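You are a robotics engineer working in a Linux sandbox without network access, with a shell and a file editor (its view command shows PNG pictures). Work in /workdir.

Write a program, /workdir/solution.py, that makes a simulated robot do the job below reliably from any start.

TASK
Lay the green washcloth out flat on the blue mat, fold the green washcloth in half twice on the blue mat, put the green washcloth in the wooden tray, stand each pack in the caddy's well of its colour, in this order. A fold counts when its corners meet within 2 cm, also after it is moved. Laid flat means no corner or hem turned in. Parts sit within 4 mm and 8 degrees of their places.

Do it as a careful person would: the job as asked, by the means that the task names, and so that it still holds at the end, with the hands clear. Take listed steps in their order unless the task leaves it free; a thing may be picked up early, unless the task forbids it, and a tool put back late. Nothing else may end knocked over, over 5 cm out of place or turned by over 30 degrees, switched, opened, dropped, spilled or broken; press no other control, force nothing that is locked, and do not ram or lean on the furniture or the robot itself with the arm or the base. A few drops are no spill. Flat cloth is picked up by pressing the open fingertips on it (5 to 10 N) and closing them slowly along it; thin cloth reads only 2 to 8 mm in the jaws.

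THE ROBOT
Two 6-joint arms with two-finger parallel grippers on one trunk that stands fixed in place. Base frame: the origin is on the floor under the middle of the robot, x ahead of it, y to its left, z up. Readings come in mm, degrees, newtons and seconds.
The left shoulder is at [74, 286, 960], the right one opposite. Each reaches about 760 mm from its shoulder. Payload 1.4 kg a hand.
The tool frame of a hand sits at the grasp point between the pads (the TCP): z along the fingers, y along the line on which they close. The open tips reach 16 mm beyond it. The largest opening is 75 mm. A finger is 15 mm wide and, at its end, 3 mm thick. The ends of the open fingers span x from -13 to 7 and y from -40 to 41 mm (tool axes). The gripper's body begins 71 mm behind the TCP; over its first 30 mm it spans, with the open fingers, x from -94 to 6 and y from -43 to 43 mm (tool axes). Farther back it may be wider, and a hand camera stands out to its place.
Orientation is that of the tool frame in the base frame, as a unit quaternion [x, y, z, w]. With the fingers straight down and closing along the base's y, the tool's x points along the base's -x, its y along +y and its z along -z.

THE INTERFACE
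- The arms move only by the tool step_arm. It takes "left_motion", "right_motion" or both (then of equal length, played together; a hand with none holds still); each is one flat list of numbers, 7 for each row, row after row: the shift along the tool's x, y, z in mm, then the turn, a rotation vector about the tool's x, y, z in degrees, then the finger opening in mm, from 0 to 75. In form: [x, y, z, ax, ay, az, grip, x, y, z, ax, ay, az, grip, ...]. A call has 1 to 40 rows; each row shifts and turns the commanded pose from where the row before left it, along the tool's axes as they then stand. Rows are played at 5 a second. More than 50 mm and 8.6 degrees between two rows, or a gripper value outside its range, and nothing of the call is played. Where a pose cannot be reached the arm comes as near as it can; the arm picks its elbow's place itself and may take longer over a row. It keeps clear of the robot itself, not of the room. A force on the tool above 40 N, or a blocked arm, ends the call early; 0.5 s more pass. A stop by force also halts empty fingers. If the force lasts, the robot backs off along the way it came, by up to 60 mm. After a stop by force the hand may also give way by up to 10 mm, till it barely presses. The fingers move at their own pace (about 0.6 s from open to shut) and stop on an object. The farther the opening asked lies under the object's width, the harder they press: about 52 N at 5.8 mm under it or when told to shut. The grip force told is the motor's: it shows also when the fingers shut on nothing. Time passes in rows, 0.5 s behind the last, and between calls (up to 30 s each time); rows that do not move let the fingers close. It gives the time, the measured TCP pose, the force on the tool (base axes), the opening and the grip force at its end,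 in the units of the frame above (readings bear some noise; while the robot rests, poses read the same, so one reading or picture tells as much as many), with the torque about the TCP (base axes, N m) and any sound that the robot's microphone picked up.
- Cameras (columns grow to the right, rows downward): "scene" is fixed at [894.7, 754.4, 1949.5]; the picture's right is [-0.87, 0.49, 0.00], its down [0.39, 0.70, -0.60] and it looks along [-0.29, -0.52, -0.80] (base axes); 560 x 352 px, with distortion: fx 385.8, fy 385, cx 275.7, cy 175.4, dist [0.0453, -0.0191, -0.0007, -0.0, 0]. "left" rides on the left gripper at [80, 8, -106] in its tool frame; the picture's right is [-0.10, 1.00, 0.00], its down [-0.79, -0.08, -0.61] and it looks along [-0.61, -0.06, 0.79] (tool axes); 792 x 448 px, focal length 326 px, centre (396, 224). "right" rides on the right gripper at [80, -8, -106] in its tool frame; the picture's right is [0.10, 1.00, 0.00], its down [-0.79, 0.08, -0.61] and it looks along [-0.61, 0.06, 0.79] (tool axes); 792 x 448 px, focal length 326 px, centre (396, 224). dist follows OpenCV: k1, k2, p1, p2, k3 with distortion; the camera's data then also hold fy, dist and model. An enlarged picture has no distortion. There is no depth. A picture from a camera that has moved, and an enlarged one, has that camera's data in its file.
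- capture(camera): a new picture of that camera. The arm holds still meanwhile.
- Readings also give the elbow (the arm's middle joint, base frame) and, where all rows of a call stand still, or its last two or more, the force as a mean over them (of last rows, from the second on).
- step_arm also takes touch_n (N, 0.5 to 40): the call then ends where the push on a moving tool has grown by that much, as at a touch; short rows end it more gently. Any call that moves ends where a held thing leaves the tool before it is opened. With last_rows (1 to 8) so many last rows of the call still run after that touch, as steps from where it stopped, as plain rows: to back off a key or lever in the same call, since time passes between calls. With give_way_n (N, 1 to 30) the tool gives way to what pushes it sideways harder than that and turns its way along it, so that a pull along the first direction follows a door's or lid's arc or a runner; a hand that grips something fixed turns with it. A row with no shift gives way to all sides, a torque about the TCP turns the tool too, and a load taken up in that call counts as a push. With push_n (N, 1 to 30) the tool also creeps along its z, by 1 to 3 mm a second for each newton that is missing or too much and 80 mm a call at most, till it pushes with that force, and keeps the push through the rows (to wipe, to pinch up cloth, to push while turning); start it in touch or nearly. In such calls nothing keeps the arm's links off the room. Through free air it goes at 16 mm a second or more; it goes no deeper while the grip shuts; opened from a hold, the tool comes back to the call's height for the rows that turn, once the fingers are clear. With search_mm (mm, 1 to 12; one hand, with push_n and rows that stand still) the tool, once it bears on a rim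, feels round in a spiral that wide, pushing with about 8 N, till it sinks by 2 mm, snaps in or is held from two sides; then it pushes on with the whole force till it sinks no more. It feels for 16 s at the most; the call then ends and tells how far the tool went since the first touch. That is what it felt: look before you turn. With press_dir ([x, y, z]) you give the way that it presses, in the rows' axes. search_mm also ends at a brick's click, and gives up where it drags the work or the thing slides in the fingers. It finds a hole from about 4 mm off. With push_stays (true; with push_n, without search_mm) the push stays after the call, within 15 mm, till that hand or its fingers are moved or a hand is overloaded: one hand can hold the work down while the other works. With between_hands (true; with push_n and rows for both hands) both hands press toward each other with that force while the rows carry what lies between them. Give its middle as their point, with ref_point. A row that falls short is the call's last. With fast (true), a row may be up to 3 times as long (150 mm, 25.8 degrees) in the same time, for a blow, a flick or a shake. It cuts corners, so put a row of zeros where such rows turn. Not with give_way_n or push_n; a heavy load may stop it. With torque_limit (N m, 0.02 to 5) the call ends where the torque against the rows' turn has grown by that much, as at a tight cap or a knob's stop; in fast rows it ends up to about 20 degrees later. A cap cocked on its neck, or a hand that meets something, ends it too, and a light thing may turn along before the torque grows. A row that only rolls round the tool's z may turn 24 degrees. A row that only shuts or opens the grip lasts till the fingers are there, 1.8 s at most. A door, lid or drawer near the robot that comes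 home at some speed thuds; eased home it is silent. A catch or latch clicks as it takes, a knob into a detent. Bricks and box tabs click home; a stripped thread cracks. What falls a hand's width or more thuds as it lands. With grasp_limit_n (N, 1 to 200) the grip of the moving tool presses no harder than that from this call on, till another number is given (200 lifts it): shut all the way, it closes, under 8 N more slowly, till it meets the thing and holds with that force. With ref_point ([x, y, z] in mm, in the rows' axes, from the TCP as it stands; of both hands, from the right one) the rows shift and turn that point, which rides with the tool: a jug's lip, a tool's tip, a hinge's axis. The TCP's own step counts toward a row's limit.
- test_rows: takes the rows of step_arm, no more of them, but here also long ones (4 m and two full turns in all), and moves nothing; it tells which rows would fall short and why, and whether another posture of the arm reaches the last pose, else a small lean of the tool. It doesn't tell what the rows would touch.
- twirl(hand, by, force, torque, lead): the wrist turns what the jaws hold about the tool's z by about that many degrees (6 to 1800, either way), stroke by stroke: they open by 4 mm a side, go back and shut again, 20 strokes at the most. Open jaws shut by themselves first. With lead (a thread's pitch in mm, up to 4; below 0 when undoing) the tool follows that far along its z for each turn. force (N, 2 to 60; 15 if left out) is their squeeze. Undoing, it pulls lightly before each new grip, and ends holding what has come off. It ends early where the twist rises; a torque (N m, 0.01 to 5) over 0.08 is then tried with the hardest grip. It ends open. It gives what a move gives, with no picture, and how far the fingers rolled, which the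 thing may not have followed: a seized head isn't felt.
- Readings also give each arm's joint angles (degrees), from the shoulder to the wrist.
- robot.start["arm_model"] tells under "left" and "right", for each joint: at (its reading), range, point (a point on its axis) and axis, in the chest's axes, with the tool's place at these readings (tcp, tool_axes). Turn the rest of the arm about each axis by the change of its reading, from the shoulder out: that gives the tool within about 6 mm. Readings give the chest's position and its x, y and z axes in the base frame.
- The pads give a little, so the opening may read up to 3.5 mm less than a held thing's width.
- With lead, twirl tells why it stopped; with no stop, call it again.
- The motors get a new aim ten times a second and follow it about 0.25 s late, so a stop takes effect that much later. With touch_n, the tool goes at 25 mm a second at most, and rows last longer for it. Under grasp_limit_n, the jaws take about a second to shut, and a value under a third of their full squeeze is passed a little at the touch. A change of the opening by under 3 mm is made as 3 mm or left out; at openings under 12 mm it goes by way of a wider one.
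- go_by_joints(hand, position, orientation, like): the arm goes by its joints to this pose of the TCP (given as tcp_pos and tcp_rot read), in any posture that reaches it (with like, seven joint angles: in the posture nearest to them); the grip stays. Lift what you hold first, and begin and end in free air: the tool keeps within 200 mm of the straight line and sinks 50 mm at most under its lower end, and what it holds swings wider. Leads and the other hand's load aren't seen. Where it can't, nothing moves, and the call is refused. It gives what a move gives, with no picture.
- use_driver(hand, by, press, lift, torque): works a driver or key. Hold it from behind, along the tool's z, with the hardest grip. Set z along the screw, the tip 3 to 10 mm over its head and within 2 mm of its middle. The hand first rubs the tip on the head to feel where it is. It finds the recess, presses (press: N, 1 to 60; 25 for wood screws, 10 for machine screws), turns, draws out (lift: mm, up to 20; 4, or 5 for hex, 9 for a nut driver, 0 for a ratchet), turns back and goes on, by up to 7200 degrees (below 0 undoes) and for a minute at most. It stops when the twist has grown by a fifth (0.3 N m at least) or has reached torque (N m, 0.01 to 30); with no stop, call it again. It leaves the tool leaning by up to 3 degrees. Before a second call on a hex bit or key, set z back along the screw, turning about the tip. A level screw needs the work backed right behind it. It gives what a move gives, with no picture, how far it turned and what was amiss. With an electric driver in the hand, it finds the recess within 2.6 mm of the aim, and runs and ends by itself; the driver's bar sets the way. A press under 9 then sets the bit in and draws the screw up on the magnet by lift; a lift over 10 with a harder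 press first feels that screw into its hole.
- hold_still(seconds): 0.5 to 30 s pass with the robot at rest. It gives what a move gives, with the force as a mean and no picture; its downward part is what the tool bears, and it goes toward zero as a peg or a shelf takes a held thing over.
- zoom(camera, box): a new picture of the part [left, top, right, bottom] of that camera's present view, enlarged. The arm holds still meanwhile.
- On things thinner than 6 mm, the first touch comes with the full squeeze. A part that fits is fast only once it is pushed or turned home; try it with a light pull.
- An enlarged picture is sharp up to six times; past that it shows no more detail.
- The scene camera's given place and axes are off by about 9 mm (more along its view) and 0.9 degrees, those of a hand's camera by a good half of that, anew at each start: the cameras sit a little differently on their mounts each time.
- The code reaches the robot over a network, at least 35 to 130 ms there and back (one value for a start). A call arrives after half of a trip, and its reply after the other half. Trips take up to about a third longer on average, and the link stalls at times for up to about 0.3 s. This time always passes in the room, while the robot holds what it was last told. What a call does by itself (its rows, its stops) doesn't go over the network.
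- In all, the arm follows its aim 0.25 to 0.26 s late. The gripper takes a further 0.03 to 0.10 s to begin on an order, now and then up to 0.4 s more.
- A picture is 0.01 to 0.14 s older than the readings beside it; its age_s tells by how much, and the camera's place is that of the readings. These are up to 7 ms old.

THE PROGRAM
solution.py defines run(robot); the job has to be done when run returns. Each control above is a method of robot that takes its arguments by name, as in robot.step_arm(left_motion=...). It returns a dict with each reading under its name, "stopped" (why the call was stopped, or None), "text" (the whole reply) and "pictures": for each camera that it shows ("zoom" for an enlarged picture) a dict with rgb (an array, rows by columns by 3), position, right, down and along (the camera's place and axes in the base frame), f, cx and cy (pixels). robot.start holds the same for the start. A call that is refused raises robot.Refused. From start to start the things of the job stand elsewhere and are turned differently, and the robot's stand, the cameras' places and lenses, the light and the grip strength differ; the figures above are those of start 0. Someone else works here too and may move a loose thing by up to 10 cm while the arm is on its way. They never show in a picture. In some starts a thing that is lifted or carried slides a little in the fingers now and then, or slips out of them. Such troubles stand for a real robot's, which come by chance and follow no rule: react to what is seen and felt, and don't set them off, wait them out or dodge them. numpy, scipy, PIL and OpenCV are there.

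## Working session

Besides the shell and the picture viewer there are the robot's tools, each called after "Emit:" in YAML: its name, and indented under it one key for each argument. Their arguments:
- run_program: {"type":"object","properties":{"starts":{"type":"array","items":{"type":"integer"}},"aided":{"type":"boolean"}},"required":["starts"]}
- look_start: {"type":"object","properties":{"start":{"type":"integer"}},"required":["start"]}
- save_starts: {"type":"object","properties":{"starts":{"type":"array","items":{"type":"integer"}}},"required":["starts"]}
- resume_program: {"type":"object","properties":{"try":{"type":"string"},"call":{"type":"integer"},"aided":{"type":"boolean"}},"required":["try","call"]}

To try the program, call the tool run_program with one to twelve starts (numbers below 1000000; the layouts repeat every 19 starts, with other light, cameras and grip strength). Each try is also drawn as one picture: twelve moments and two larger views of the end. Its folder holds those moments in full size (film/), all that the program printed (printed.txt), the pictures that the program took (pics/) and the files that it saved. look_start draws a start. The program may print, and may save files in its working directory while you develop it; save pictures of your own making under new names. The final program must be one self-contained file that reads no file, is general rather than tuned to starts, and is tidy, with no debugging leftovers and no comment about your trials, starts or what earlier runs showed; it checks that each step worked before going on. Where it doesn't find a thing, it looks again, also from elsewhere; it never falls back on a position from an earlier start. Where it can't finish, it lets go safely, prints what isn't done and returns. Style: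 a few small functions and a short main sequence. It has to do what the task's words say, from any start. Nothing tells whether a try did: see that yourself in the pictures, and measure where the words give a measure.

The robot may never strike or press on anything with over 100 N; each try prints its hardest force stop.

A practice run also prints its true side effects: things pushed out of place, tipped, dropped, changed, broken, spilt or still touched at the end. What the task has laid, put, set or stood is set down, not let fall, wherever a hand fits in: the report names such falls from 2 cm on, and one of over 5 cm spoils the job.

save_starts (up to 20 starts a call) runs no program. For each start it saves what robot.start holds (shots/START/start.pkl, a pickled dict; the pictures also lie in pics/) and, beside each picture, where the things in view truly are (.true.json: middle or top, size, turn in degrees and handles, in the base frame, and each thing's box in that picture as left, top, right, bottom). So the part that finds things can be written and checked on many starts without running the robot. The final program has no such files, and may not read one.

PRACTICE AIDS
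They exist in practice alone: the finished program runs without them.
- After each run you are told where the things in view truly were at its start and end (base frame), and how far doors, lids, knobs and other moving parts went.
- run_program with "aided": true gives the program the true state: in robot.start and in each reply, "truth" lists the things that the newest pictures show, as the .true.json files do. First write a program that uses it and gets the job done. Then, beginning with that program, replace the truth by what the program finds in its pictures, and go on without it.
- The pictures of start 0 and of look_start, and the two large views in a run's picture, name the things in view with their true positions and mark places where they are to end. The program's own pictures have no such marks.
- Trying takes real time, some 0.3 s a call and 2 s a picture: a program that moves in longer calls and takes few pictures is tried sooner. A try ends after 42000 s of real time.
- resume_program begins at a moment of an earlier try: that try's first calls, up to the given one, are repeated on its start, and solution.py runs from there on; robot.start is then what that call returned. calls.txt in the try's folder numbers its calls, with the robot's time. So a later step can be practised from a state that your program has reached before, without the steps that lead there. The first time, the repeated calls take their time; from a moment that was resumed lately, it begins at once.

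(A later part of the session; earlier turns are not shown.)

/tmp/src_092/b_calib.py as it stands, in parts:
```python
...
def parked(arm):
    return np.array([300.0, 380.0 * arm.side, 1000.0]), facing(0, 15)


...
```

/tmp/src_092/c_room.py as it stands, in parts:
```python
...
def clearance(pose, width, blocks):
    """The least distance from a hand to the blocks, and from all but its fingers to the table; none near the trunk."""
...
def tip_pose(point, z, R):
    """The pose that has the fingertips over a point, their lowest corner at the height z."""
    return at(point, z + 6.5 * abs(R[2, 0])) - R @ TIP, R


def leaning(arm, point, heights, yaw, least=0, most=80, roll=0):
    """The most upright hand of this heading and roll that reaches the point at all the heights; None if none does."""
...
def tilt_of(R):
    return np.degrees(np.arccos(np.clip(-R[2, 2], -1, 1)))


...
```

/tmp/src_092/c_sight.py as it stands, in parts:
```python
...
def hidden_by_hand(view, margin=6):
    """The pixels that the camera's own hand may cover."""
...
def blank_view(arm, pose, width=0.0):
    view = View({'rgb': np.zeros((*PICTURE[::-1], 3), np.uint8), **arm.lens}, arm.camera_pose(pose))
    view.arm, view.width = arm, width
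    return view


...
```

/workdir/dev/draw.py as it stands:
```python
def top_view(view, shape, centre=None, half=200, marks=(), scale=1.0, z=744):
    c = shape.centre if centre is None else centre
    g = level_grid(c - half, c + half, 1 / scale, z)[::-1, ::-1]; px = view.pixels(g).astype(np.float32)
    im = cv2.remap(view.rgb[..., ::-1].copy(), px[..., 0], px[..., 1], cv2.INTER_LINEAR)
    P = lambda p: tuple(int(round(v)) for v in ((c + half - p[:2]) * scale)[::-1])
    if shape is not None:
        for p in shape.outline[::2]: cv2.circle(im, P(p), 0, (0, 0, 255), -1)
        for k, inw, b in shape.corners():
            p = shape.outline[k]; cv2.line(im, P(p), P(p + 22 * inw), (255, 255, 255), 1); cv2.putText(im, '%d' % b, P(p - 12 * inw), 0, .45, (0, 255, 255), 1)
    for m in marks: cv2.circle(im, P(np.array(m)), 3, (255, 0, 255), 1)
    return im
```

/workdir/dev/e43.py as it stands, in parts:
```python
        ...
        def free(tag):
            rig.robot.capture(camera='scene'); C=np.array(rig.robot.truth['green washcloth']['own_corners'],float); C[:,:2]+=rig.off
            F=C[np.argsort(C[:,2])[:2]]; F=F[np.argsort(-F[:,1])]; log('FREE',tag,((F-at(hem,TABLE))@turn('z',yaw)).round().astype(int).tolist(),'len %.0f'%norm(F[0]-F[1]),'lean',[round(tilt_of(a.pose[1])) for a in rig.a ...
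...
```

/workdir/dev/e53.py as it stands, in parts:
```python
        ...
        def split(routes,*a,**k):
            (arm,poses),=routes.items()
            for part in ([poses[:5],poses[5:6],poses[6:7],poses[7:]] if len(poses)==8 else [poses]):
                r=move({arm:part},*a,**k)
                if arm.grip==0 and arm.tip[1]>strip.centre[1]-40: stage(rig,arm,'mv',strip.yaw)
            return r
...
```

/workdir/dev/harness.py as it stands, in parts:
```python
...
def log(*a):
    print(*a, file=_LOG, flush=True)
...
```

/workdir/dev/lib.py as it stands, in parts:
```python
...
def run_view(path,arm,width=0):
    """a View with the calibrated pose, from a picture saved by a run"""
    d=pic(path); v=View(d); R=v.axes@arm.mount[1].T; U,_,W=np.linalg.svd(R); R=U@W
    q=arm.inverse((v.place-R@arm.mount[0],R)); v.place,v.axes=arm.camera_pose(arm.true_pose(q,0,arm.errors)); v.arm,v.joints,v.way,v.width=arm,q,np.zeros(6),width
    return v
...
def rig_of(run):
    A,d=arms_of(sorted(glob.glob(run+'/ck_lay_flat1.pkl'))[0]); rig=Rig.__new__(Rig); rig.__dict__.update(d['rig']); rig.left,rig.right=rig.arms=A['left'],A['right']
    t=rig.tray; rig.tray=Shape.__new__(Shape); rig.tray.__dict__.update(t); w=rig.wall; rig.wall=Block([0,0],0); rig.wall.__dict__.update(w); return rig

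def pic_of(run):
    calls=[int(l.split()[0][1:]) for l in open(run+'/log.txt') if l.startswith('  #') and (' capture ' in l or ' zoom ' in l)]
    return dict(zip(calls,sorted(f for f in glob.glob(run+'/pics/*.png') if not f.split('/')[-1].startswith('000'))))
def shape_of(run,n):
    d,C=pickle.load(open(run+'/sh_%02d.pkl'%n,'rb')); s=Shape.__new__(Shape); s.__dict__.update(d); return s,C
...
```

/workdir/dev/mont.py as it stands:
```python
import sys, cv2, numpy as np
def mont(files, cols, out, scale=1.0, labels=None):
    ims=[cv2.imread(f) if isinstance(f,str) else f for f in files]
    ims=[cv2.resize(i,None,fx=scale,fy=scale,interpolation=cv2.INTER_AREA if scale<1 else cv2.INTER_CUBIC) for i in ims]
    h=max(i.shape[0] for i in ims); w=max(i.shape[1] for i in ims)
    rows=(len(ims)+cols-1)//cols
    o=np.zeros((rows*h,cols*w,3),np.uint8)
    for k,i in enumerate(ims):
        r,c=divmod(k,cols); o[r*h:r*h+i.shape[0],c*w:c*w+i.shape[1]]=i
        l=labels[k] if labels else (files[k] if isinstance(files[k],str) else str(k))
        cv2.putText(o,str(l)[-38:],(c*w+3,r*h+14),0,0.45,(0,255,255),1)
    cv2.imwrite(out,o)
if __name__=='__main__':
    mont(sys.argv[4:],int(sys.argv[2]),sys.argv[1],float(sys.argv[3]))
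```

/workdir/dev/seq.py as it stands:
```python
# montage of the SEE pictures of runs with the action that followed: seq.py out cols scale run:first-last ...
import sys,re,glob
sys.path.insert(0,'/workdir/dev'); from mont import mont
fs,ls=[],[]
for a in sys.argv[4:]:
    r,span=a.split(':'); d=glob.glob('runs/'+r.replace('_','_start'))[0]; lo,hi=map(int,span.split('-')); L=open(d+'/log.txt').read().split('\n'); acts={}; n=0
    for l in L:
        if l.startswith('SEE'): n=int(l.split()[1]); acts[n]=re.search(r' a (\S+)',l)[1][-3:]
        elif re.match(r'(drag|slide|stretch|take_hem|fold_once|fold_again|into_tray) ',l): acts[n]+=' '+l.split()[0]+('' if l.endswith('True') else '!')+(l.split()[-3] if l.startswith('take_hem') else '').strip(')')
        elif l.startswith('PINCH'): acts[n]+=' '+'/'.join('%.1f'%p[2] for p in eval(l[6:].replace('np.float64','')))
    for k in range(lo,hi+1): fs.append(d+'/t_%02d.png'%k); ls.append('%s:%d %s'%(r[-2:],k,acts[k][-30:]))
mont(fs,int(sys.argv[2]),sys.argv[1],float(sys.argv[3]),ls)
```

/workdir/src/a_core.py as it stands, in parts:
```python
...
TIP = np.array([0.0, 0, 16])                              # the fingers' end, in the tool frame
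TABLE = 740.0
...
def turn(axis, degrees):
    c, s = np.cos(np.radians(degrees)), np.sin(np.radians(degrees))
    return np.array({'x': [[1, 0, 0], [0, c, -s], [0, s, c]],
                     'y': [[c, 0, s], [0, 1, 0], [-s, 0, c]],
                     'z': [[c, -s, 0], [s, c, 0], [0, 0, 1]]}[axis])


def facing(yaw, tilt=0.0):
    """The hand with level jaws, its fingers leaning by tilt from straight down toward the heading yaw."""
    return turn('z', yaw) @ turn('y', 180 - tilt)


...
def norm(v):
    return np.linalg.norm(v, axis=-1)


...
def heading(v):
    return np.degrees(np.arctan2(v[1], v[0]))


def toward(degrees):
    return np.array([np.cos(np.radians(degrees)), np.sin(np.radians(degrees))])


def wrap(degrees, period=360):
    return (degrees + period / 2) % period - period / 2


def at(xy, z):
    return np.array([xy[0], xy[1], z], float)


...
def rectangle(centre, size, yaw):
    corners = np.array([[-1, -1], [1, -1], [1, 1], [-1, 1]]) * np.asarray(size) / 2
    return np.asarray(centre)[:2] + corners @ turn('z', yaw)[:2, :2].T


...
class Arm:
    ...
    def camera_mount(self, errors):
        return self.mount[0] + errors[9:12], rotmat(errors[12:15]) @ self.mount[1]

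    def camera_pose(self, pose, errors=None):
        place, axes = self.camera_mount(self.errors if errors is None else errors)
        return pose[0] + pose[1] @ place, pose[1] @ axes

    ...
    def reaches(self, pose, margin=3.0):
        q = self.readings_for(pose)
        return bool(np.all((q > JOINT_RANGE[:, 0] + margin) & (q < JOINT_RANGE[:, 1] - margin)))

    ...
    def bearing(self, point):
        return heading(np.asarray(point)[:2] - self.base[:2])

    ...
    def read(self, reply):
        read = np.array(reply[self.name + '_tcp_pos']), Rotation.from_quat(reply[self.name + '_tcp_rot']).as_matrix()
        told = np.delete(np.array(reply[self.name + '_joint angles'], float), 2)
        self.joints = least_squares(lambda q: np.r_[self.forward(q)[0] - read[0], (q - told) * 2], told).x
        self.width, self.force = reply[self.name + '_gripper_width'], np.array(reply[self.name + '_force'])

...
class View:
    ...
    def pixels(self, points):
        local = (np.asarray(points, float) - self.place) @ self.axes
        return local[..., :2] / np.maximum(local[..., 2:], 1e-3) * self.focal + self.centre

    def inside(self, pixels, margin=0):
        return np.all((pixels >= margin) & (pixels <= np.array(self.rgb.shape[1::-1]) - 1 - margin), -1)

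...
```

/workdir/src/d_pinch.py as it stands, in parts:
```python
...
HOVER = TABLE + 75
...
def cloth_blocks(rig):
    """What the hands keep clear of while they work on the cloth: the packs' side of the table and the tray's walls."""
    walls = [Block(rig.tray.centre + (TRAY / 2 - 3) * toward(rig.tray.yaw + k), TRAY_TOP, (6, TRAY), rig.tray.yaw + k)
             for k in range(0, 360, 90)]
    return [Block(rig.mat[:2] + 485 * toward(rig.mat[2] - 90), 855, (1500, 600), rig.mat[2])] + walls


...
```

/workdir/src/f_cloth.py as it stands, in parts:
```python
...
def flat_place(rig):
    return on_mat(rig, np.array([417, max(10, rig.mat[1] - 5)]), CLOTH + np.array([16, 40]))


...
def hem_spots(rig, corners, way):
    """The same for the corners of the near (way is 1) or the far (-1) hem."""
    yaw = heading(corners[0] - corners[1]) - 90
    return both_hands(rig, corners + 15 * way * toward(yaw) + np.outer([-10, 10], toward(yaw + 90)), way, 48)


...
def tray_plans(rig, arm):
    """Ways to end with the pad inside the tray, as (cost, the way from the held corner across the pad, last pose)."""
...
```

```bash
cd /workdir && cp -r src /tmp/src_123 && cat dev/e48.py && ls runs/109_start31 | grep -v '^t_\|^sh_' | tr '\n' ' ' && cat > dev/o_lay.py <<'E'
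exec(open('/workdir/dev/lib.py').read())
RIGS={}
for r in sorted(glob.glob('runs/109*')+glob.glob('runs/118*')+glob.glob('runs/120*')):
    RIGS.setdefault(int(r.split('start')[1])%19,r)
if __name__=='__main__':
  for k,r in sorted(RIGS.items()):
    rig=rig_of(r); p=min(tray_plans(rig,rig.left),key=lambda p:p[0])
    fp=flat_place(rig); ok=[hem_spots(rig,rectangle(fp+[dx,dy],(254,254),rig.mat[2]+dw)[[3,0]],1)[1] is not None for dx in(-15,0,15) for dy in (-20,-10,0,10) for dw in (-5,0,5)]
    print(k,r[5:],'mat',rig.mat.round(),'tray',rig.tray.centre.round(),round(rig.tray.yaw),'dist %.0f bearing %.0f across %.0f tilt %.0f z %.0f'%(norm(rig.tray.centre-rig.left.base[:2]),rig.left.bearing(rig.tray.centre),heading(p[1]),tilt_of(p[2][1]),(p[2][0]+p[2][1]@TIP)[2]),'flat',fp.round(),'ok %.2f'%np.mean(ok))
E
python3 dev/o_lay.py
```

```text
# full job, aided, with story logging
exec(open('/workdir/dev/e27.py').read()); trace('pinch_top','spread_out','take_pad','take_flap','stretch','push_clear','view_corners')
_pinch=pinch
def pinch(rig,spots,*a,**k):
    w={arm:arm.grip for arm in spots}; r=_pinch(rig,spots,*a,**k); log('PINCH',[(arm.name[0],w[arm],arm.width) for arm in spots]); return r
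calls.txt ck_fold_again1.pkl ck_fold_again2.pkl ck_fold_once1.pkl ck_fold_once2.pkl ck_into_tray1.pkl ck_lay_flat1.pkl ck_lay_flat2.pkl ck_packs.pkl film film.png log.txt pics printed.txt solution.py 0 118_start57 mat [583. -99.   0.] tray [784. 209.] -12 dist 730 bearing -7 across -7 tilt 42 z 763 flat [522. -70.] ok 1.00
1 118_start58 mat [438. -46.  -0.] tray [636. 264.] -11 dist 578 bearing -4 across 31 tilt 30 z 750 flat [417. -17.] ok 1.00
2 109_start40 mat [524.   1.   0.] tray [678. 336.] 12 dist 619 bearing 3 across -32 tilt 30 z 750 flat [463.  10.] ok 0.83
3 118_start41 mat [543.  48.   0.] tray [757. 364.] -13 dist 700 bearing 5 across 30 tilt 39 z 751 flat [482.  43.] ok 0.50
4 118_start42 mat [419.   5.   0.] tray [639. 329.] 6 dist 580 bearing 3 across -37 tilt 30 z 750 flat [417.  10.] ok 0.75
5 120_start62 mat [428.  -3.  -0.] tray [633. 311.] -22 dist 573 bearing 1 across 21 tilt 30 z 750 flat [417.  10.] ok 0.92
7 118_start45 mat [532.  -4.  -0.] tray [690. 333.] 14 dist 631 bearing 3 across -32 tilt 30 z 750 flat [471.  10.] ok 0.92
8 118_start46 mat [524.  -5.  -1.] tray [758. 305.] -27 dist 698 bearing 0 across 15 tilt 36 z 751 flat [463.  10.] ok 0.92
9 118_start47 mat [ 566. -147.    1.] tray [746. 176.] -23 dist 697 bearing -10 across 20 tilt 42 z 763 flat [ 505. -119.] ok 1.00
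10 118_start48 mat [ 478. -101.   -0.] tray [658. 239.] -27 dist 601 bearing -6 across 19 tilt 30 z 750 flat [417. -72.] ok 1.00
11 118_start49 mat [ 374. -100.   -0.] tray [563. 219.] -12 dist 509 bearing -9 across 31 tilt 30 z 750 flat [417. -72.] ok 1.00
12 109_start31 mat [476. -50.   0.] tray [690. 273.] -23 dist 630 bearing -2 across 23 tilt 30 z 750 flat [417. -21.] ok 1.00
13 109_start32 mat [434.   1.  -0.] tray [558. 357.] 4 dist 502 bearing 7 across 47 tilt 30 z 750 flat [417.  10.] ok 0.83
14 109_start33 mat [524.   5.   1.] tray [732. 341.] 0 dist 673 bearing 3 across 3 tilt 30 z 750 flat [463.  10.] ok 0.75
15 109_start34 mat [420. -48.  -0.] tray [594. 305.] -9 dist 534 bearing 0 across 35 tilt 30 z 750 flat [417. -19.] ok 1.00
16 109_start35 mat [466.   2.   1.] tray [646. 341.] 0 dist 587 bearing 4 across 44 tilt 30 z 750 flat [417.  10.] ok 0.83
17 109_start36 mat [539. -99.  -0.] tray [769. 214.] -30 dist 714 bearing -7 across 13 tilt 45 z 764 flat [478. -70.] ok 1.00
18 109_start37 mat [ 428. -100.    0.] tray [598. 247.] -23 dist 540 bearing -6 across 19 tilt 30 z 750 flat [417. -71.] ok 1.00
```

```bash
cd /workdir && ls runs | grep -E 'start(6|25|44)$' | tr '\n' ' '; for s in 52 59 60; do awk '/^AGAIN/{f=1} f' runs/120_start$s/log.txt | grep -v capture | head -16 | cut -c1-190; echo; done
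```

```text
019_start6 022_start6 037_start6 038_start6 064_start6 068_start6 088_start25 092_start44 AGAIN
CHECKPOINT lay_flat2 223
  #225 t=360.8 rt=0.9 step_arm 3  l:[561.7, 304.5, 951.9] F[-0.8, 0.3, -0.7] w0.0 r:[293.9, -380.0, 997.7] F[-0.5, 0.0, -1.7] w40.2
  #227 t=363.3 rt=1.4 step_arm 5  l:[561.9, 303.6, 951.8] F[-1.0, 0.3, 0.6] w75.0
SEE 8 S([756.6, 337.2] [165.7, 149.3] yaw 38.9 a 0.33 u 0) views 2 lack 22.8 fill 0.865 [[651, 345], [652, 337], [648, 345], [649, 341]] [754.0, 748.0, 767.0, 761.0] 0.25 spread 9
  #229 t=367.5 rt=2.5 step_arm 8  l:[695.2, 333.9, 841.7] F[-1.1, -0.2, -0.1] w30.6
  #230 t=369.1 rt=4.2 step_arm 5  l:[698.5, 335.0, 795.5] F[-1.5, 0.2, -0.7] w30.6
  #231 t=370.5 rt=6.7 step_arm 4  l:[697.6, 334.9, 789.3] F[-3.5, 0.0, 0.5] w30.6
  #232 t=371.9 rt=6.9 step_arm 4  l:[703.6, 336.9, 783.7] F[0.3, -0.5, 3.3] w30.6
  #233 t=372.7 rt=6.1 step_arm 1  l:[703.8, 337.1, 782.4] F[-2.7, 0.1, 4.5] w30.6
  #234 t=373.5 rt=6.7 step_arm 1  l:[706.2, 337.1, 782.4] F[-4.9, 0.2, 3.7] w30.6
  #235 t=374.3 rt=7.5 step_arm 1  l:[710.6, 337.2, 782.6] F[-3.3, -0.5, 4.2] w30.6
  #236 t=379.2 rt=31.1 step_arm 13  l:[714.8, 337.2, 782.2] F[-2.4, 0.4, 4.0] w3.2
  #237 t=380.9 rt=10.6 step_arm 5  l:[720.5, 337.1, 792.4] F[-3.4, 0.3, 0.6] w3.2
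pinch ({left:([697.9, 336.9] R(-6,39))} None 3) -> True
PINCH [('l', 30, 3.2)]

AGAIN
CHECKPOINT lay_flat2 173
  #175 t=298.1 rt=0.9 step_arm 4  l:[548.3, 319.1, 932.4] F[-0.2, 0.6, 0.0] w0.0 r:[299.9, -379.0, 998.7] F[-0.1, -0.2, -0.2] w40.1
  #177 t=300.6 rt=1.0 step_arm 5  l:[545.6, 318.7, 929.2] F[0.9, 0.1, 0.3] w75.1
SEE 7 S([699.1, 327.2] [164.5, 144.1] yaw 8.7 a 0.35 u 0) views 2 lack 12.2 fill 0.951 [[621, 385], [610, 375], [604, 380], [614, 383]] [753.0, 749.0, 762.0, 758.0] 0.26 spread 18
  #179 t=303.8 rt=1.4 go_by_joints  {'hand': 'left', 'position': [546.0341458784345, 317.7744314727306, 934.5187635717616], 'orientation': [0.024508961204604423, 0.9941191406632363, -0.00141
  #180 t=306.0 rt=1.0 step_arm 8  l:[650.9, 281.6, 840.8] F[-3.3, -0.9, 0.5] w30.2
  #181 t=307.6 rt=1.7 step_arm 5  l:[652.6, 280.7, 794.3] F[-3.0, 0.9, -1.0] w30.2
  #182 t=308.9 rt=2.6 step_arm 4  l:[652.1, 280.2, 789.8] F[-0.9, 0.6, -0.1] w30.2
  #183 t=310.4 rt=5.5 step_arm 4  l:[658.4, 279.5, 776.7] F[0.4, 0.0, 4.3] w30.4
  #184 t=311.3 rt=4.3 step_arm 1  l:[659.3, 279.5, 775.6] F[-4.1, 0.1, 6.0] w30.4
  #185 t=312.1 rt=3.5 step_arm 1  l:[659.5, 279.6, 775.2] F[-3.9, -0.4, 7.1] w30.4
  #186 t=314.6 rt=8.9 step_arm 13  l:[663.9, 281.8, 779.5] F[-0.5, -1.3, 2.4] w18.4 stopped in row 5 (left hand): the held thing left the tool; the commanded pose is now the measured one
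  #187 t=316.8 rt=8.6 step_arm 3  l:[666.1, 281.0, 781.2] F[0.3, 0.1, 2.6] w4.5
  #188 t=317.6 rt=4.3 step_arm 1  l:[670.6, 281.9, 782.6] F[-3.9, 0.6, 1.4] w4.5
pinch ({left:([656.5, 282.8] R(24,30))} None 3) -> True

AGAIN
CHECKPOINT lay_flat2 179
  #181 t=306.5 rt=0.6 step_arm 3  l:[537.9, 317.0, 980.0] F[0.6, -0.4, 0.3] w0.0 r:[282.5, -369.7, 997.4] F[-0.5, -0.4, -0.1] w40.0
  #183 t=308.5 rt=0.8 step_arm 5  l:[537.8, 316.3, 981.9] F[-2.9, -0.6, -1.3] w74.8
SEE 7 S([777.1, 364.1] [161.4, 146.5] yaw -21.1 a 0.33 u 0) views 2 lack 26.9 fill 0.902 [[674, 325], [680, 328], [678, 325], [676, 322]] [755.0, 748.0, 766.0, 760.0] 0.25 spread 7
  #185 t=313.1 rt=1.9 step_arm 10  l:[700.3, 346.1, 840.6] F[2.2, 0.7, 1.4] w29.9
  #186 t=314.7 rt=2.3 step_arm 5  l:[697.9, 344.0, 784.8] F[-1.2, 0.2, 0.6] w29.9
  #187 t=316.1 rt=3.7 step_arm 4  l:[698.2, 345.4, 783.1] F[-1.4, 0.3, -0.1] w29.9
  #188 t=317.6 rt=4.3 step_arm 4  l:[705.0, 347.4, 771.6] F[-2.5, -0.4, 4.6] w29.8
  #189 t=318.4 rt=3.1 step_arm 1  l:[706.5, 347.6, 770.9] F[-3.3, -0.5, 4.4] w29.8
  #190 t=319.8 rt=6.1 step_arm 4  l:[714.6, 344.9, 767.1] F[-5.6, 0.0, 9.5] w29.8
  #191 t=323.4 rt=17.4 step_arm 13  l:[718.9, 345.1, 767.1] F[-2.9, -0.7, 8.2] w3.6
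  #192 t=324.2 rt=3.3 step_arm 1  l:[721.6, 344.5, 767.1] F[-3.4, -0.2, 9.0] w3.6
pinch ({left:([719.3, 341.9] R(-6,42))} None 3) -> True
PINCH [('l', 30, 3.6)]
pinch_top ({left:([719.3, 341.9] R(-6,42))}) -> True
```

```bash
cd /workdir && sed -i "s#glob.glob('runs/120\*'))#glob.glob('runs/120*')+glob.glob('runs/092_start44'))#" dev/o_lay.py && cat > dev/o_unf.py <<'E'
exec(open('/workdir/dev/lib.py').read())
import re
for r in sorted(glob.glob('runs/109*')+glob.glob('runs/118*')+glob.glob('runs/120*')+glob.glob('runs/092_start44'),key=lambda r:int(r.split('start')[1])%19):
    L=open(r+'/log.txt').read().split('\n'); 
    ks=[i for i,l in enumerate(L) if l.startswith('into_tray') and 'True' in l]
    if not ks: continue
    n=int(next(l for l in L[ks[0]:] if l.startswith('SEE')).split()[1]); pad,C=shape_of(r,n); rig=rig_of(r); arm=rig.left
    across=heading(min(tray_plans(rig,arm),key=lambda p:p[0])[1]); a0=across; across+=wrap(pad.yaw+45-across,90)
    tip=pad.tip(across+180); out=[]
    for inset in (30,38):
      point=tip+inset*toward(across)
      for z in (TABLE+16,TABLE+22):
        best=(-99,0,0)
        for off in range(-45,46,15):
            R=leaning(arm,point,(z,HOVER),across+off)
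            if R is not None: best=max(best,(round(min(12,clearance(tip_pose(point,z,R),42,cloth_blocks(rig)))),-abs(off),round(tilt_of(R))))
        out.append(best)
    print(int(r.split('start')[1])%19,r[5:],'across %.0f %.0f'%(a0,across),'tip-true',(tip-C.mean(0)).round(),out)
E
python3 dev/o_unf.py
```

```text
0 118_start57 across -7 4 tip-true [ 20. -17.] [(12, -15, 51), (12, 0, 54), (6, 0, 54), (12, 0, 54)]
1 118_start58 across 31 28 tip-true [ 1. -7.] [(12, 0, 15), (12, 0, 15), (12, 0, 18), (12, 0, 18)]
2 109_start40 across -32 -41 tip-true [7. 5.] [(12, 0, 30), (12, 0, 30), (12, 0, 33), (12, 0, 33)]
2 120_start59 across -32 -37 tip-true [-1.  0.] [(12, 0, 27), (12, 0, 27), (12, 0, 30), (12, 0, 30)]
3 118_start41 across 30 28 tip-true [ 6. -0.] [(12, 0, 42), (12, 0, 42), (12, 0, 45), (12, 0, 45)]
3 120_start60 across 30 24 tip-true [6. 2.] [(12, 0, 42), (12, 0, 42), (12, 0, 42), (12, 0, 42)]
4 118_start42 across -37 -40 tip-true [8. 8.] [(12, 0, 30), (12, 0, 30), (12, 0, 30), (12, 0, 30)]
4 120_start61 across -37 -30 tip-true [-0.  4.] [(12, 0, 24), (12, 0, 24), (12, 0, 24), (12, 0, 24)]
5 120_start62 across 21 24 tip-true [-3. -4.] [(12, 0, 12), (12, 0, 12), (12, 0, 12), (12, 0, 12)]
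6 092_start44 across 37 44 tip-true [-13.  -2.] [(12, 0, 21), (12, 0, 21), (12, 0, 24), (12, 0, 24)]
7 118_start45 across -32 -35 tip-true [ 4. -1.] [(12, 0, 33), (12, 0, 33), (12, 0, 36), (12, 0, 36)]
8 118_start46 across 15 10 tip-true [8. 1.] [(12, 0, 39), (12, 0, 39), (12, 0, 42), (12, 0, 42)]
9 118_start47 across 20 15 tip-true [ 10. -19.] [(11, -45, 39), (12, -45, 39), (12, -45, 42), (12, -30, 42)]
10 118_start48 across 19 17 tip-true [2. 7.] [(12, 0, 21), (12, 0, 21), (12, 0, 24), (12, 0, 24)]
11 118_start49 across 31 27 tip-true [-3. -1.] [(12, 0, 0), (12, 0, 0), (12, 0, 0), (12, 0, 0)]
12 109_start31 across 23 23 tip-true [ 5. -0.] [(12, 0, 30), (12, 0, 30), (12, 0, 30), (12, 0, 30)]
12 118_start50 across 23 33 tip-true [-9.  3.] [(12, 0, 33), (12, 0, 33), (12, 0, 36), (12, 0, 36)]
13 109_start32 across 47 42 tip-true [-8.  1.] [(12, 0, 0), (12, 0, 0), (12, 0, 0), (12, 0, 0)]
13 118_start51 across 47 44 tip-true [-5. -8.] [(12, 0, 0), (12, 0, 0), (12, 0, 0), (12, 0, 0)]
14 109_start33 across 3 -3 tip-true [15.  4.] [(12, 0, 36), (12, 0, 36), (12, 0, 36), (12, 0, 36)]
14 120_start52 across 4 -8 tip-true [9. 6.] [(12, 0, 36), (12, 0, 36), (12, 0, 39), (12, 0, 39)]
15 118_start53 across 36 33 tip-true [-3.  3.] [(12, 0, 3), (12, 0, 3), (12, 0, 6), (12, 0, 6)]
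16 109_start35 across 44 49 tip-true [10. -1.] [(12, 0, 27), (12, 0, 27), (12, 0, 27), (12, 0, 27)]
16 120_start54 across 44 37 tip-true [ 5. -1.] [(12, 0, 24), (12, 0, 24), (12, 0, 24), (12, 0, 24)]
17 109_start36 across 13 12 tip-true [-1. -4.] [(11, -30, 45), (12, -30, 45), (12, -15, 45), (12, -15, 45)]
17 120_start55 across 13 13 tip-true [  4. -10.] [(11, -45, 45), (12, -45, 45), (12, -45, 48), (12, -30, 45)]
18 109_start37 across 19 19 tip-true [-4. -1.] [(12, 0, 0), (12, 0, 0), (12, 0, 3), (12, 0, 3)]
18 120_start56 across 19 21 tip-true [-4. -5.] [(12, 0, 0), (12, 0, 0), (12, 0, 3), (12, 0, 3)]
```

```bash
cd /workdir && cat > dev/o_trayview.py <<'E'
exec(open('/workdir/dev/lib.py').read())
import re
ims=[]
for r in ['118_start57','118_start47','120_start55','120_start52','120_start54','120_start61','120_start59','120_start62','120_start60']:
    r='runs/'+r; L=open(r+'/log.txt').read().split('\n'); ks=[i for i,l in enumerate(L) if l.startswith('into_tray') and 'True' in l]
    j=next(i for i in range(ks[0],len(L)) if L[i].startswith('SEE')); n=int(L[j].split()[1]); pad,C=shape_of(r,n); rig=rig_of(r); P=pic_of(r)
    calls=[int(l.split()[0][1:]) for l in L[ks[0]:j] if l.startswith('  #') and 'capture' in l and "'left'" in l]
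    v=run_view(P[calls[0]],rig.left); c=v.pixels(at(C.mean(0),755)); d=at(C.mean(0),755)-v.place
    x,y=int(c[0]),int(c[1]); im=cv2.copyMakeBorder(v.rgb[...,::-1],100,100,100,100,0)[y+100-60:y+100+40,x+100-70:x+100+70]; im=cv2.resize(im,None,fx=3.5,fy=3.5,interpolation=cv2.INTER_CUBIC)
    cv2.putText(im,'%s sp%s ang %.0f d %.0f'%(r[5:],L[j].split()[-1],np.degrees(np.arccos(-d[2]/norm(d))),norm(d)),(5,20),0,.6,(0,0,255),2); ims.append(im)
cv2.imwrite('/tmp/a.png',np.vstack([np.hstack(ims[i:i+3]) for i in (0,3,6)]))
E
python3 dev/o_trayview.py
```

```text
(no output)
```

View /tmp/a.png

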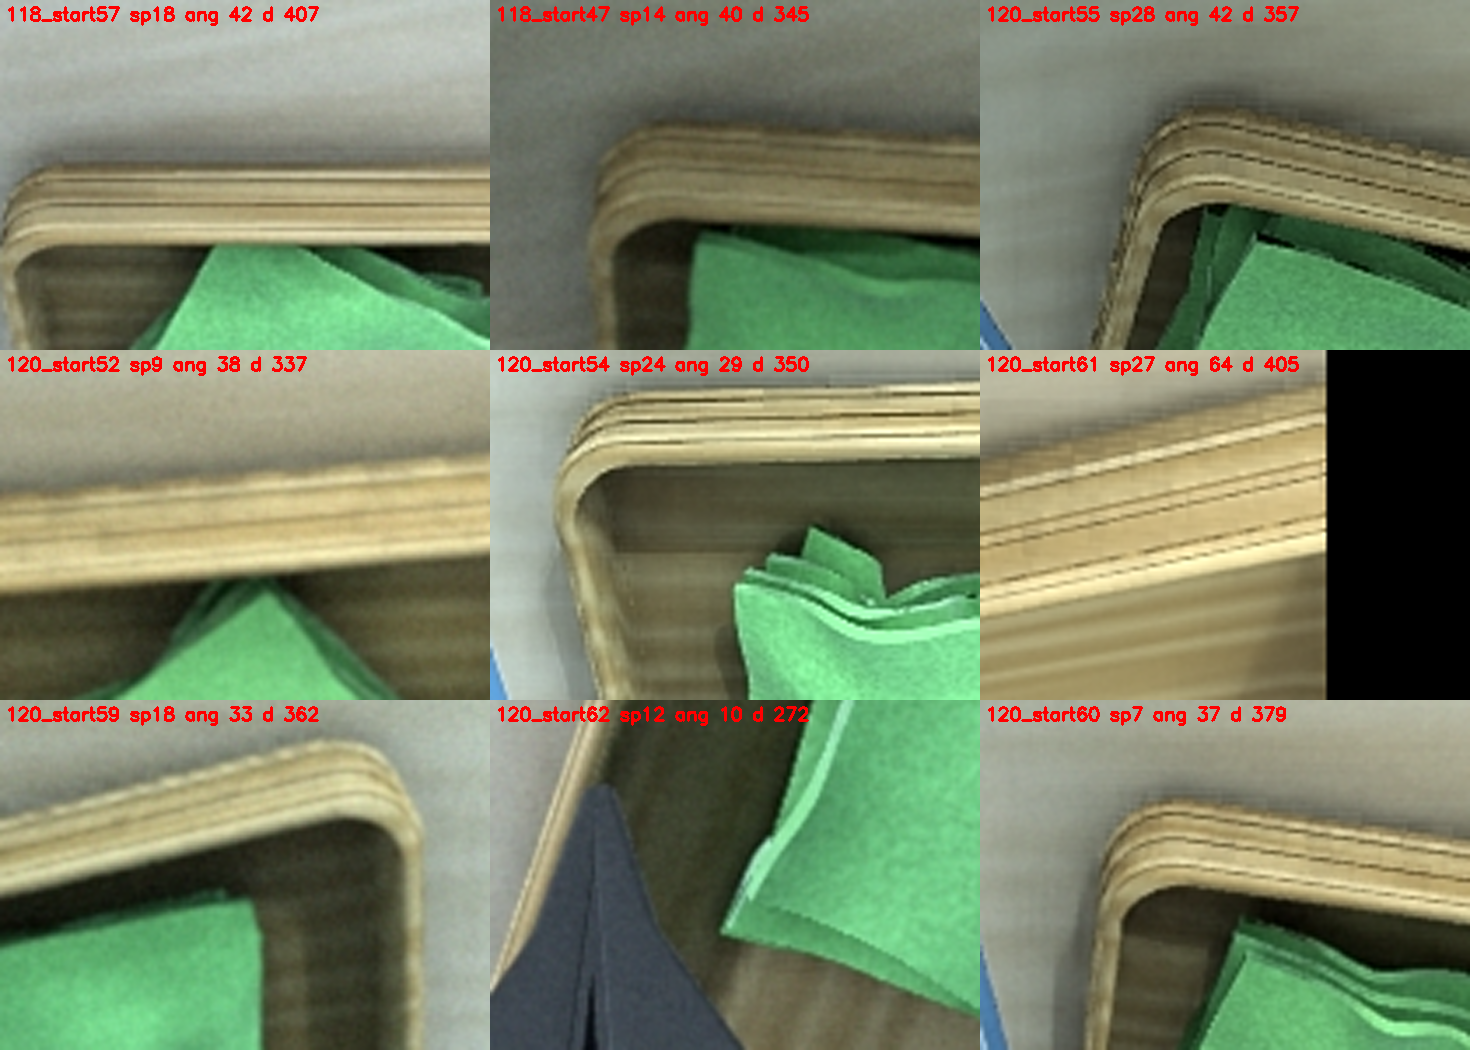

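```bash
cd /workdir && cat > dev/o_vis.py <<'E'
exec(open('/workdir/dev/lib.py').read())
import re
rows=[]
for r in sorted(glob.glob('runs/109*')+glob.glob('runs/118*')+glob.glob('runs/120*')+glob.glob('runs/092*')):
    L=open(r+'/log.txt').read().split('\n'); rig=None
    for k in [i for i,l in enumerate(L) if l.startswith('into_tray') and 'True' in l]:
        l=next((l for l in L[k:] if l.startswith('SEE')),None)
        if not l: continue
        rig=rig or rig_of(r); pad,C=shape_of(r,int(l.split()[1])); z=np.array(eval(re.findall(r'\[[\d., ]+\]',l)[-1]))
        across=heading(min(tray_plans(rig,rig.left),key=lambda p:p[0])[1]); across+=wrap(pad.yaw+45-across,90)
        P=((C-C.mean(0))@turn('z',across)[:2,:2])[np.argsort(z)]; sp=max(norm(a-b) for a in P for b in P)
        vis=[p for p in P if not any(p[0]-q[0]>abs(p[1]-q[1])-2 and q is not p and norm(p-q)>0 and p[0]>q[0] for q in P)]
        rows.append((sp,r[5:],np.ptp(P[:,1]),np.ptp(P[:,0]),np.ptp(np.array(vis)[:,1]),' '.join('(%3.0f,%3.0f)'%tuple(p) for p in P),np.sort(z).astype(int),pad.size.round()))
for r in sorted(rows,key=lambda r:-r[0])[:26]: print('%3.0f %s lat %2.0f along %2.0f vis %2.0f'%r[:5],*r[5:])
print(len(rows))
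E
python3 dev/o_vis.py
```

```text
 81 118_start50 lat 69 along 43 vis 69 ( -7, 16) ( 31,-48) (-12, 12) (-12, 20) [748 749 753 760] [161. 152.]
 42 092_start30 lat 40 along 14 vis 40 (  2,  4) (  8,-26) ( -6, 10) ( -5, 13) [748 748 750 756] [151. 144.]
 41 092_start44 lat 23 along 36 vis 11 ( 21,-14) (-14,  7) (  5, 10) (-12, -3) [748 748 748 757] [163. 137.]
 28 120_start55 lat 28 along  7 vis 28 (  1,-14) ( -4, -1) (  0, 14) (  3,  2) [748 752 760 767] [138. 152.]
 27 120_start61 lat 25 along 11 vis 21 (  6,  7) (  2,  7) ( -3,-18) ( -5,  3) [748 753 753 755] [143. 148.]
 25 092_start27 lat 13 along 21 vis 11 (  9,  3) (-11,  7) ( 10, -6) ( -8, -4) [748 748 752 759] [149. 151.]
 24 120_start54 lat 23 along  8 vis 23 (  4, 15) (  1, -0) ( -2, -6) ( -3, -8) [748 753 758 766] [135. 140.]
 22 120_start52 lat 21 along  8 vis 14 (  1,  4) ( -3, 10) ( -3, -4) (  5,-11) [748 752 755 762] [142. 145.]
 20 120_start62 lat 17 along 10 vis 10 (  4,-10) (  3,  5) ( -5,  8) ( -2, -3) [748 748 755 763] [146. 139.]
 19 109_start36 lat 19 along 11 vis  0 (  3, -4) ( -8,  1) (  3, 11) (  1, -8) [748 753 756 764] [135. 145.]
 18 118_start51 lat 17 along  9 vis 10 (  6, -9) ( -1,  8) ( -2,  3) ( -3, -2) [748 751 756 764] [140. 137.]
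 18 118_start57 lat 14 along 15 vis  9 (  8,  6) (  4, -8) ( -5,  5) ( -7, -4) [748 751 762 764] [139. 141.]
 18 120_start59 lat 15 along 11 vis  8 (  2, -6) (  4,  9) (  0,  3) ( -6, -6) [749 753 758 762] [152. 137.]
 16 092_start38 lat  6 along 16 vis  0 ( -2, -3) ( 10,  3) ( -2, -1) ( -6,  0) [748 748 753 785] [142. 146.]
 16 109_start40 lat 15 along  7 vis  8 (  5, -7) ( -1,  8) ( -1, -1) ( -2,  0) [748 755 761 766] [150. 136.]
 16 092_start43 lat 11 along 11 vis  0 (  6,  7) (  2,  1) ( -3, -3) ( -5, -4) [748 752 757 763] [136. 142.]
 15 109_start33 lat 13 along  9 vis  7 (  6, -7) ( -1, -1) ( -3,  6) ( -2,  3) [748 752 755 764] [150. 138.]
 15 092_start29 lat 15 along  3 vis 10 (  1, -9) (  1,  6) ( -2,  1) (  1,  1) [748 753 760 766] [144. 139.]
 15 118_start46 lat 15 along 10 vis  4 (  3, -7) ( -5,  2) ( -3, -2) (  5,  7) [748 757 762 771] [146. 144.]
 14 109_start35 lat 14 along  5 vis 14 (  3, -8) ( -2, -1) (  0,  3) ( -1,  6) [748 756 761 767] [144. 140.]
 14 118_start47 lat 13 along 12 vis 13 (  2,  1) (  5, -3) ( -1,  7) ( -7, -6) [748 753 756 763] [144. 147.]
 14 120_start56 lat 14 along  8 vis  0 (  4, -6) (  4,  8) ( -4, -0) ( -4, -1) [748 751 755 762] [136. 135.]
 14 118_start53 lat 14 along  5 vis 14 ( -1,  1) (  4, -3) ( -2,  8) ( -1, -6) [749 755 757 765] [139. 139.]
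 13 092_start39 lat  7 along 11 vis  2 (  7, -4) (  1, -2) ( -4,  1) ( -4,  4) [748 752 756 762] [138. 136.]
 13 109_start31 lat 11 along 10 vis  8 (  4, -4) (  5, -2) ( -4,  7) ( -5, -1) [748 755 756 765] [151. 140.]
 13 109_start37 lat 10 along 10 vis  7 (  6, -5) (  1,  5) ( -4,  4) ( -2, -3) [748 752 758 766] [144. 135.]
40
```

```bash
cd /workdir && cat > dev/o_steep.py <<'E'
exec(open('/workdir/dev/lib.py').read())
import time
from o_lay import RIGS
def steep(rig,arm,point,rolls):
    place,axes=arm.camera_mount(arm.errors); view=blank_view(arm,parked(arm)); free=~hidden_by_hand(view,40)
    for slant,height,off,tilt,roll in itertools.product(range(0,41,5),(200,260,320),sorted(range(-90,91,30),key=abs),range(-30,41,10),rolls):
        R=turn('z',arm.bearing(point)+off)@turn('x',roll)@facing(0,tilt)
        pose=point+height*at(-np.tan(np.radians(slant))*toward(arm.bearing(point)),1)-R@place,R
        view.place,view.axes=arm.camera_pose(pose); px=view.pixels(point)
        if view.inside(px,55) and free[int(px[1]),int(px[0])] and arm.reaches(pose,5) and clearance(pose,0,cloth_blocks(rig))>30: return slant,height,off,tilt,roll,px.round()
for k,r in sorted(RIGS.items()):
    rig=rig_of(r); p=min(tray_plans(rig,rig.left),key=lambda p:p[0]); c=at((p[2][0]+p[2][1]@TIP)[:2]-22*p[1],755)
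    t=time.time(); print(k,c.round(),'wall %.0f'%(97-np.abs((c[:2]-rig.tray.centre)@turn('z',rig.tray.yaw)[:2,:2]).max()),steep(rig,rig.left,c,(0,)),steep(rig,rig.left,c,(0,-20,20,-40,40)),'%.1f'%(time.time()-t))
E
python3 dev/o_steep.py
```

```text
0 [700. 219. 755.] wall 12 (35, 200, -90, -30, 0, array([656., 162.])) (20, 200, -90, -10, 40, array([275.,  66.])) 0.4
1 [564. 220. 755.] wall 34 (10, 200, 90, -10, 0, array([338.,  57.])) (0, 200, -90, -30, 20, array([296., 188.])) 0.1
2 [606. 381. 755.] wall 35 (15, 200, -90, -20, 0, array([501., 109.])) (0, 200, -90, -30, 40, array([150., 199.])) 0.1
3 [683. 322. 755.] wall 35 (35, 200, -90, -30, 0, array([652., 154.])) (10, 200, -90, -10, 40, array([196.,  71.])) 0.3
4 [572. 380. 755.] wall 35 (15, 200, -90, -20, 0, array([502., 109.])) (0, 200, -90, -30, 40, array([150., 198.])) 0.1
5 [553. 280. 755.] wall 35 (0, 200, -90, -20, 0, array([410., 116.])) (0, 200, -60, -10, 40, array([114.,  80.])) 0.1
6 [598. 269. 755.] wall 34 (15, 200, -90, -30, 0, array([502., 165.])) (0, 200, -90, -30, 40, array([149., 197.])) 0.1
7 [618. 378. 755.] wall 36 (20, 200, -90, -30, 0, array([533., 168.])) (0, 200, -90, -10, 40, array([109.,  85.])) 0.1
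8 [676. 282. 755.] wall 34 (30, 200, -90, -30, 0, array([609., 162.])) (10, 200, -90, -10, 40, array([198.,  75.])) 0.3
9 [666. 148. 755.] wall 34 (30, 260, -90, -30, 0, array([608., 158.])) (15, 200, -90, -20, 40, array([251., 129.])) 0.4
10 [578. 211. 755.] wall 36 (10, 200, -90, -20, 0, array([465., 112.])) (0, 200, -90, -30, 40, array([145., 202.])) 0.1
11 [490. 176. 755.] wall 35 (0, 200, -90, -20, 0, array([409., 122.])) (0, 200, -60, -30, 40, array([152., 204.])) 0.1
12 [611. 241. 755.] wall 37 (20, 200, -90, -30, 0, array([531., 165.])) (0, 200, -90, -20, 40, array([130., 141.])) 0.1
13 [500. 295. 755.] wall 34 (0, 200, 90, -20, 0, array([407., 120.])) (0, 200, -60, -30, 20, array([295., 190.])) 0.1
14 [647. 336. 755.] wall 12 (25, 200, -90, -30, 0, array([569., 166.])) (5, 200, -90, -10, 40, array([156.,  80.])) 0.2
15 [525. 255. 755.] wall 36 (0, 200, -90, -20, 0, array([405., 119.])) (0, 200, -60, -20, 40, array([132., 145.])) 0.1
16 [585. 282. 755.] wall 36 (10, 200, 90, -10, 0, array([338.,  57.])) (0, 200, -90, -30, 40, array([150., 201.])) 0.1
17 [686. 195. 755.] wall 35 (35, 200, -90, -20, 0, array([653.,  95.])) (20, 200, -90, -10, 40, array([268.,  68.])) 0.4
18 [518. 219. 755.] wall 34 (0, 200, -90, -20, 0, array([404., 118.])) (0, 200, -60, -20, 40, array([131., 147.])) 0.1
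```

```bash
cd /workdir && python3 dev/seq.py /tmp/a.png 4 1.0 120_61:31-42
```

```text
(no output)
```

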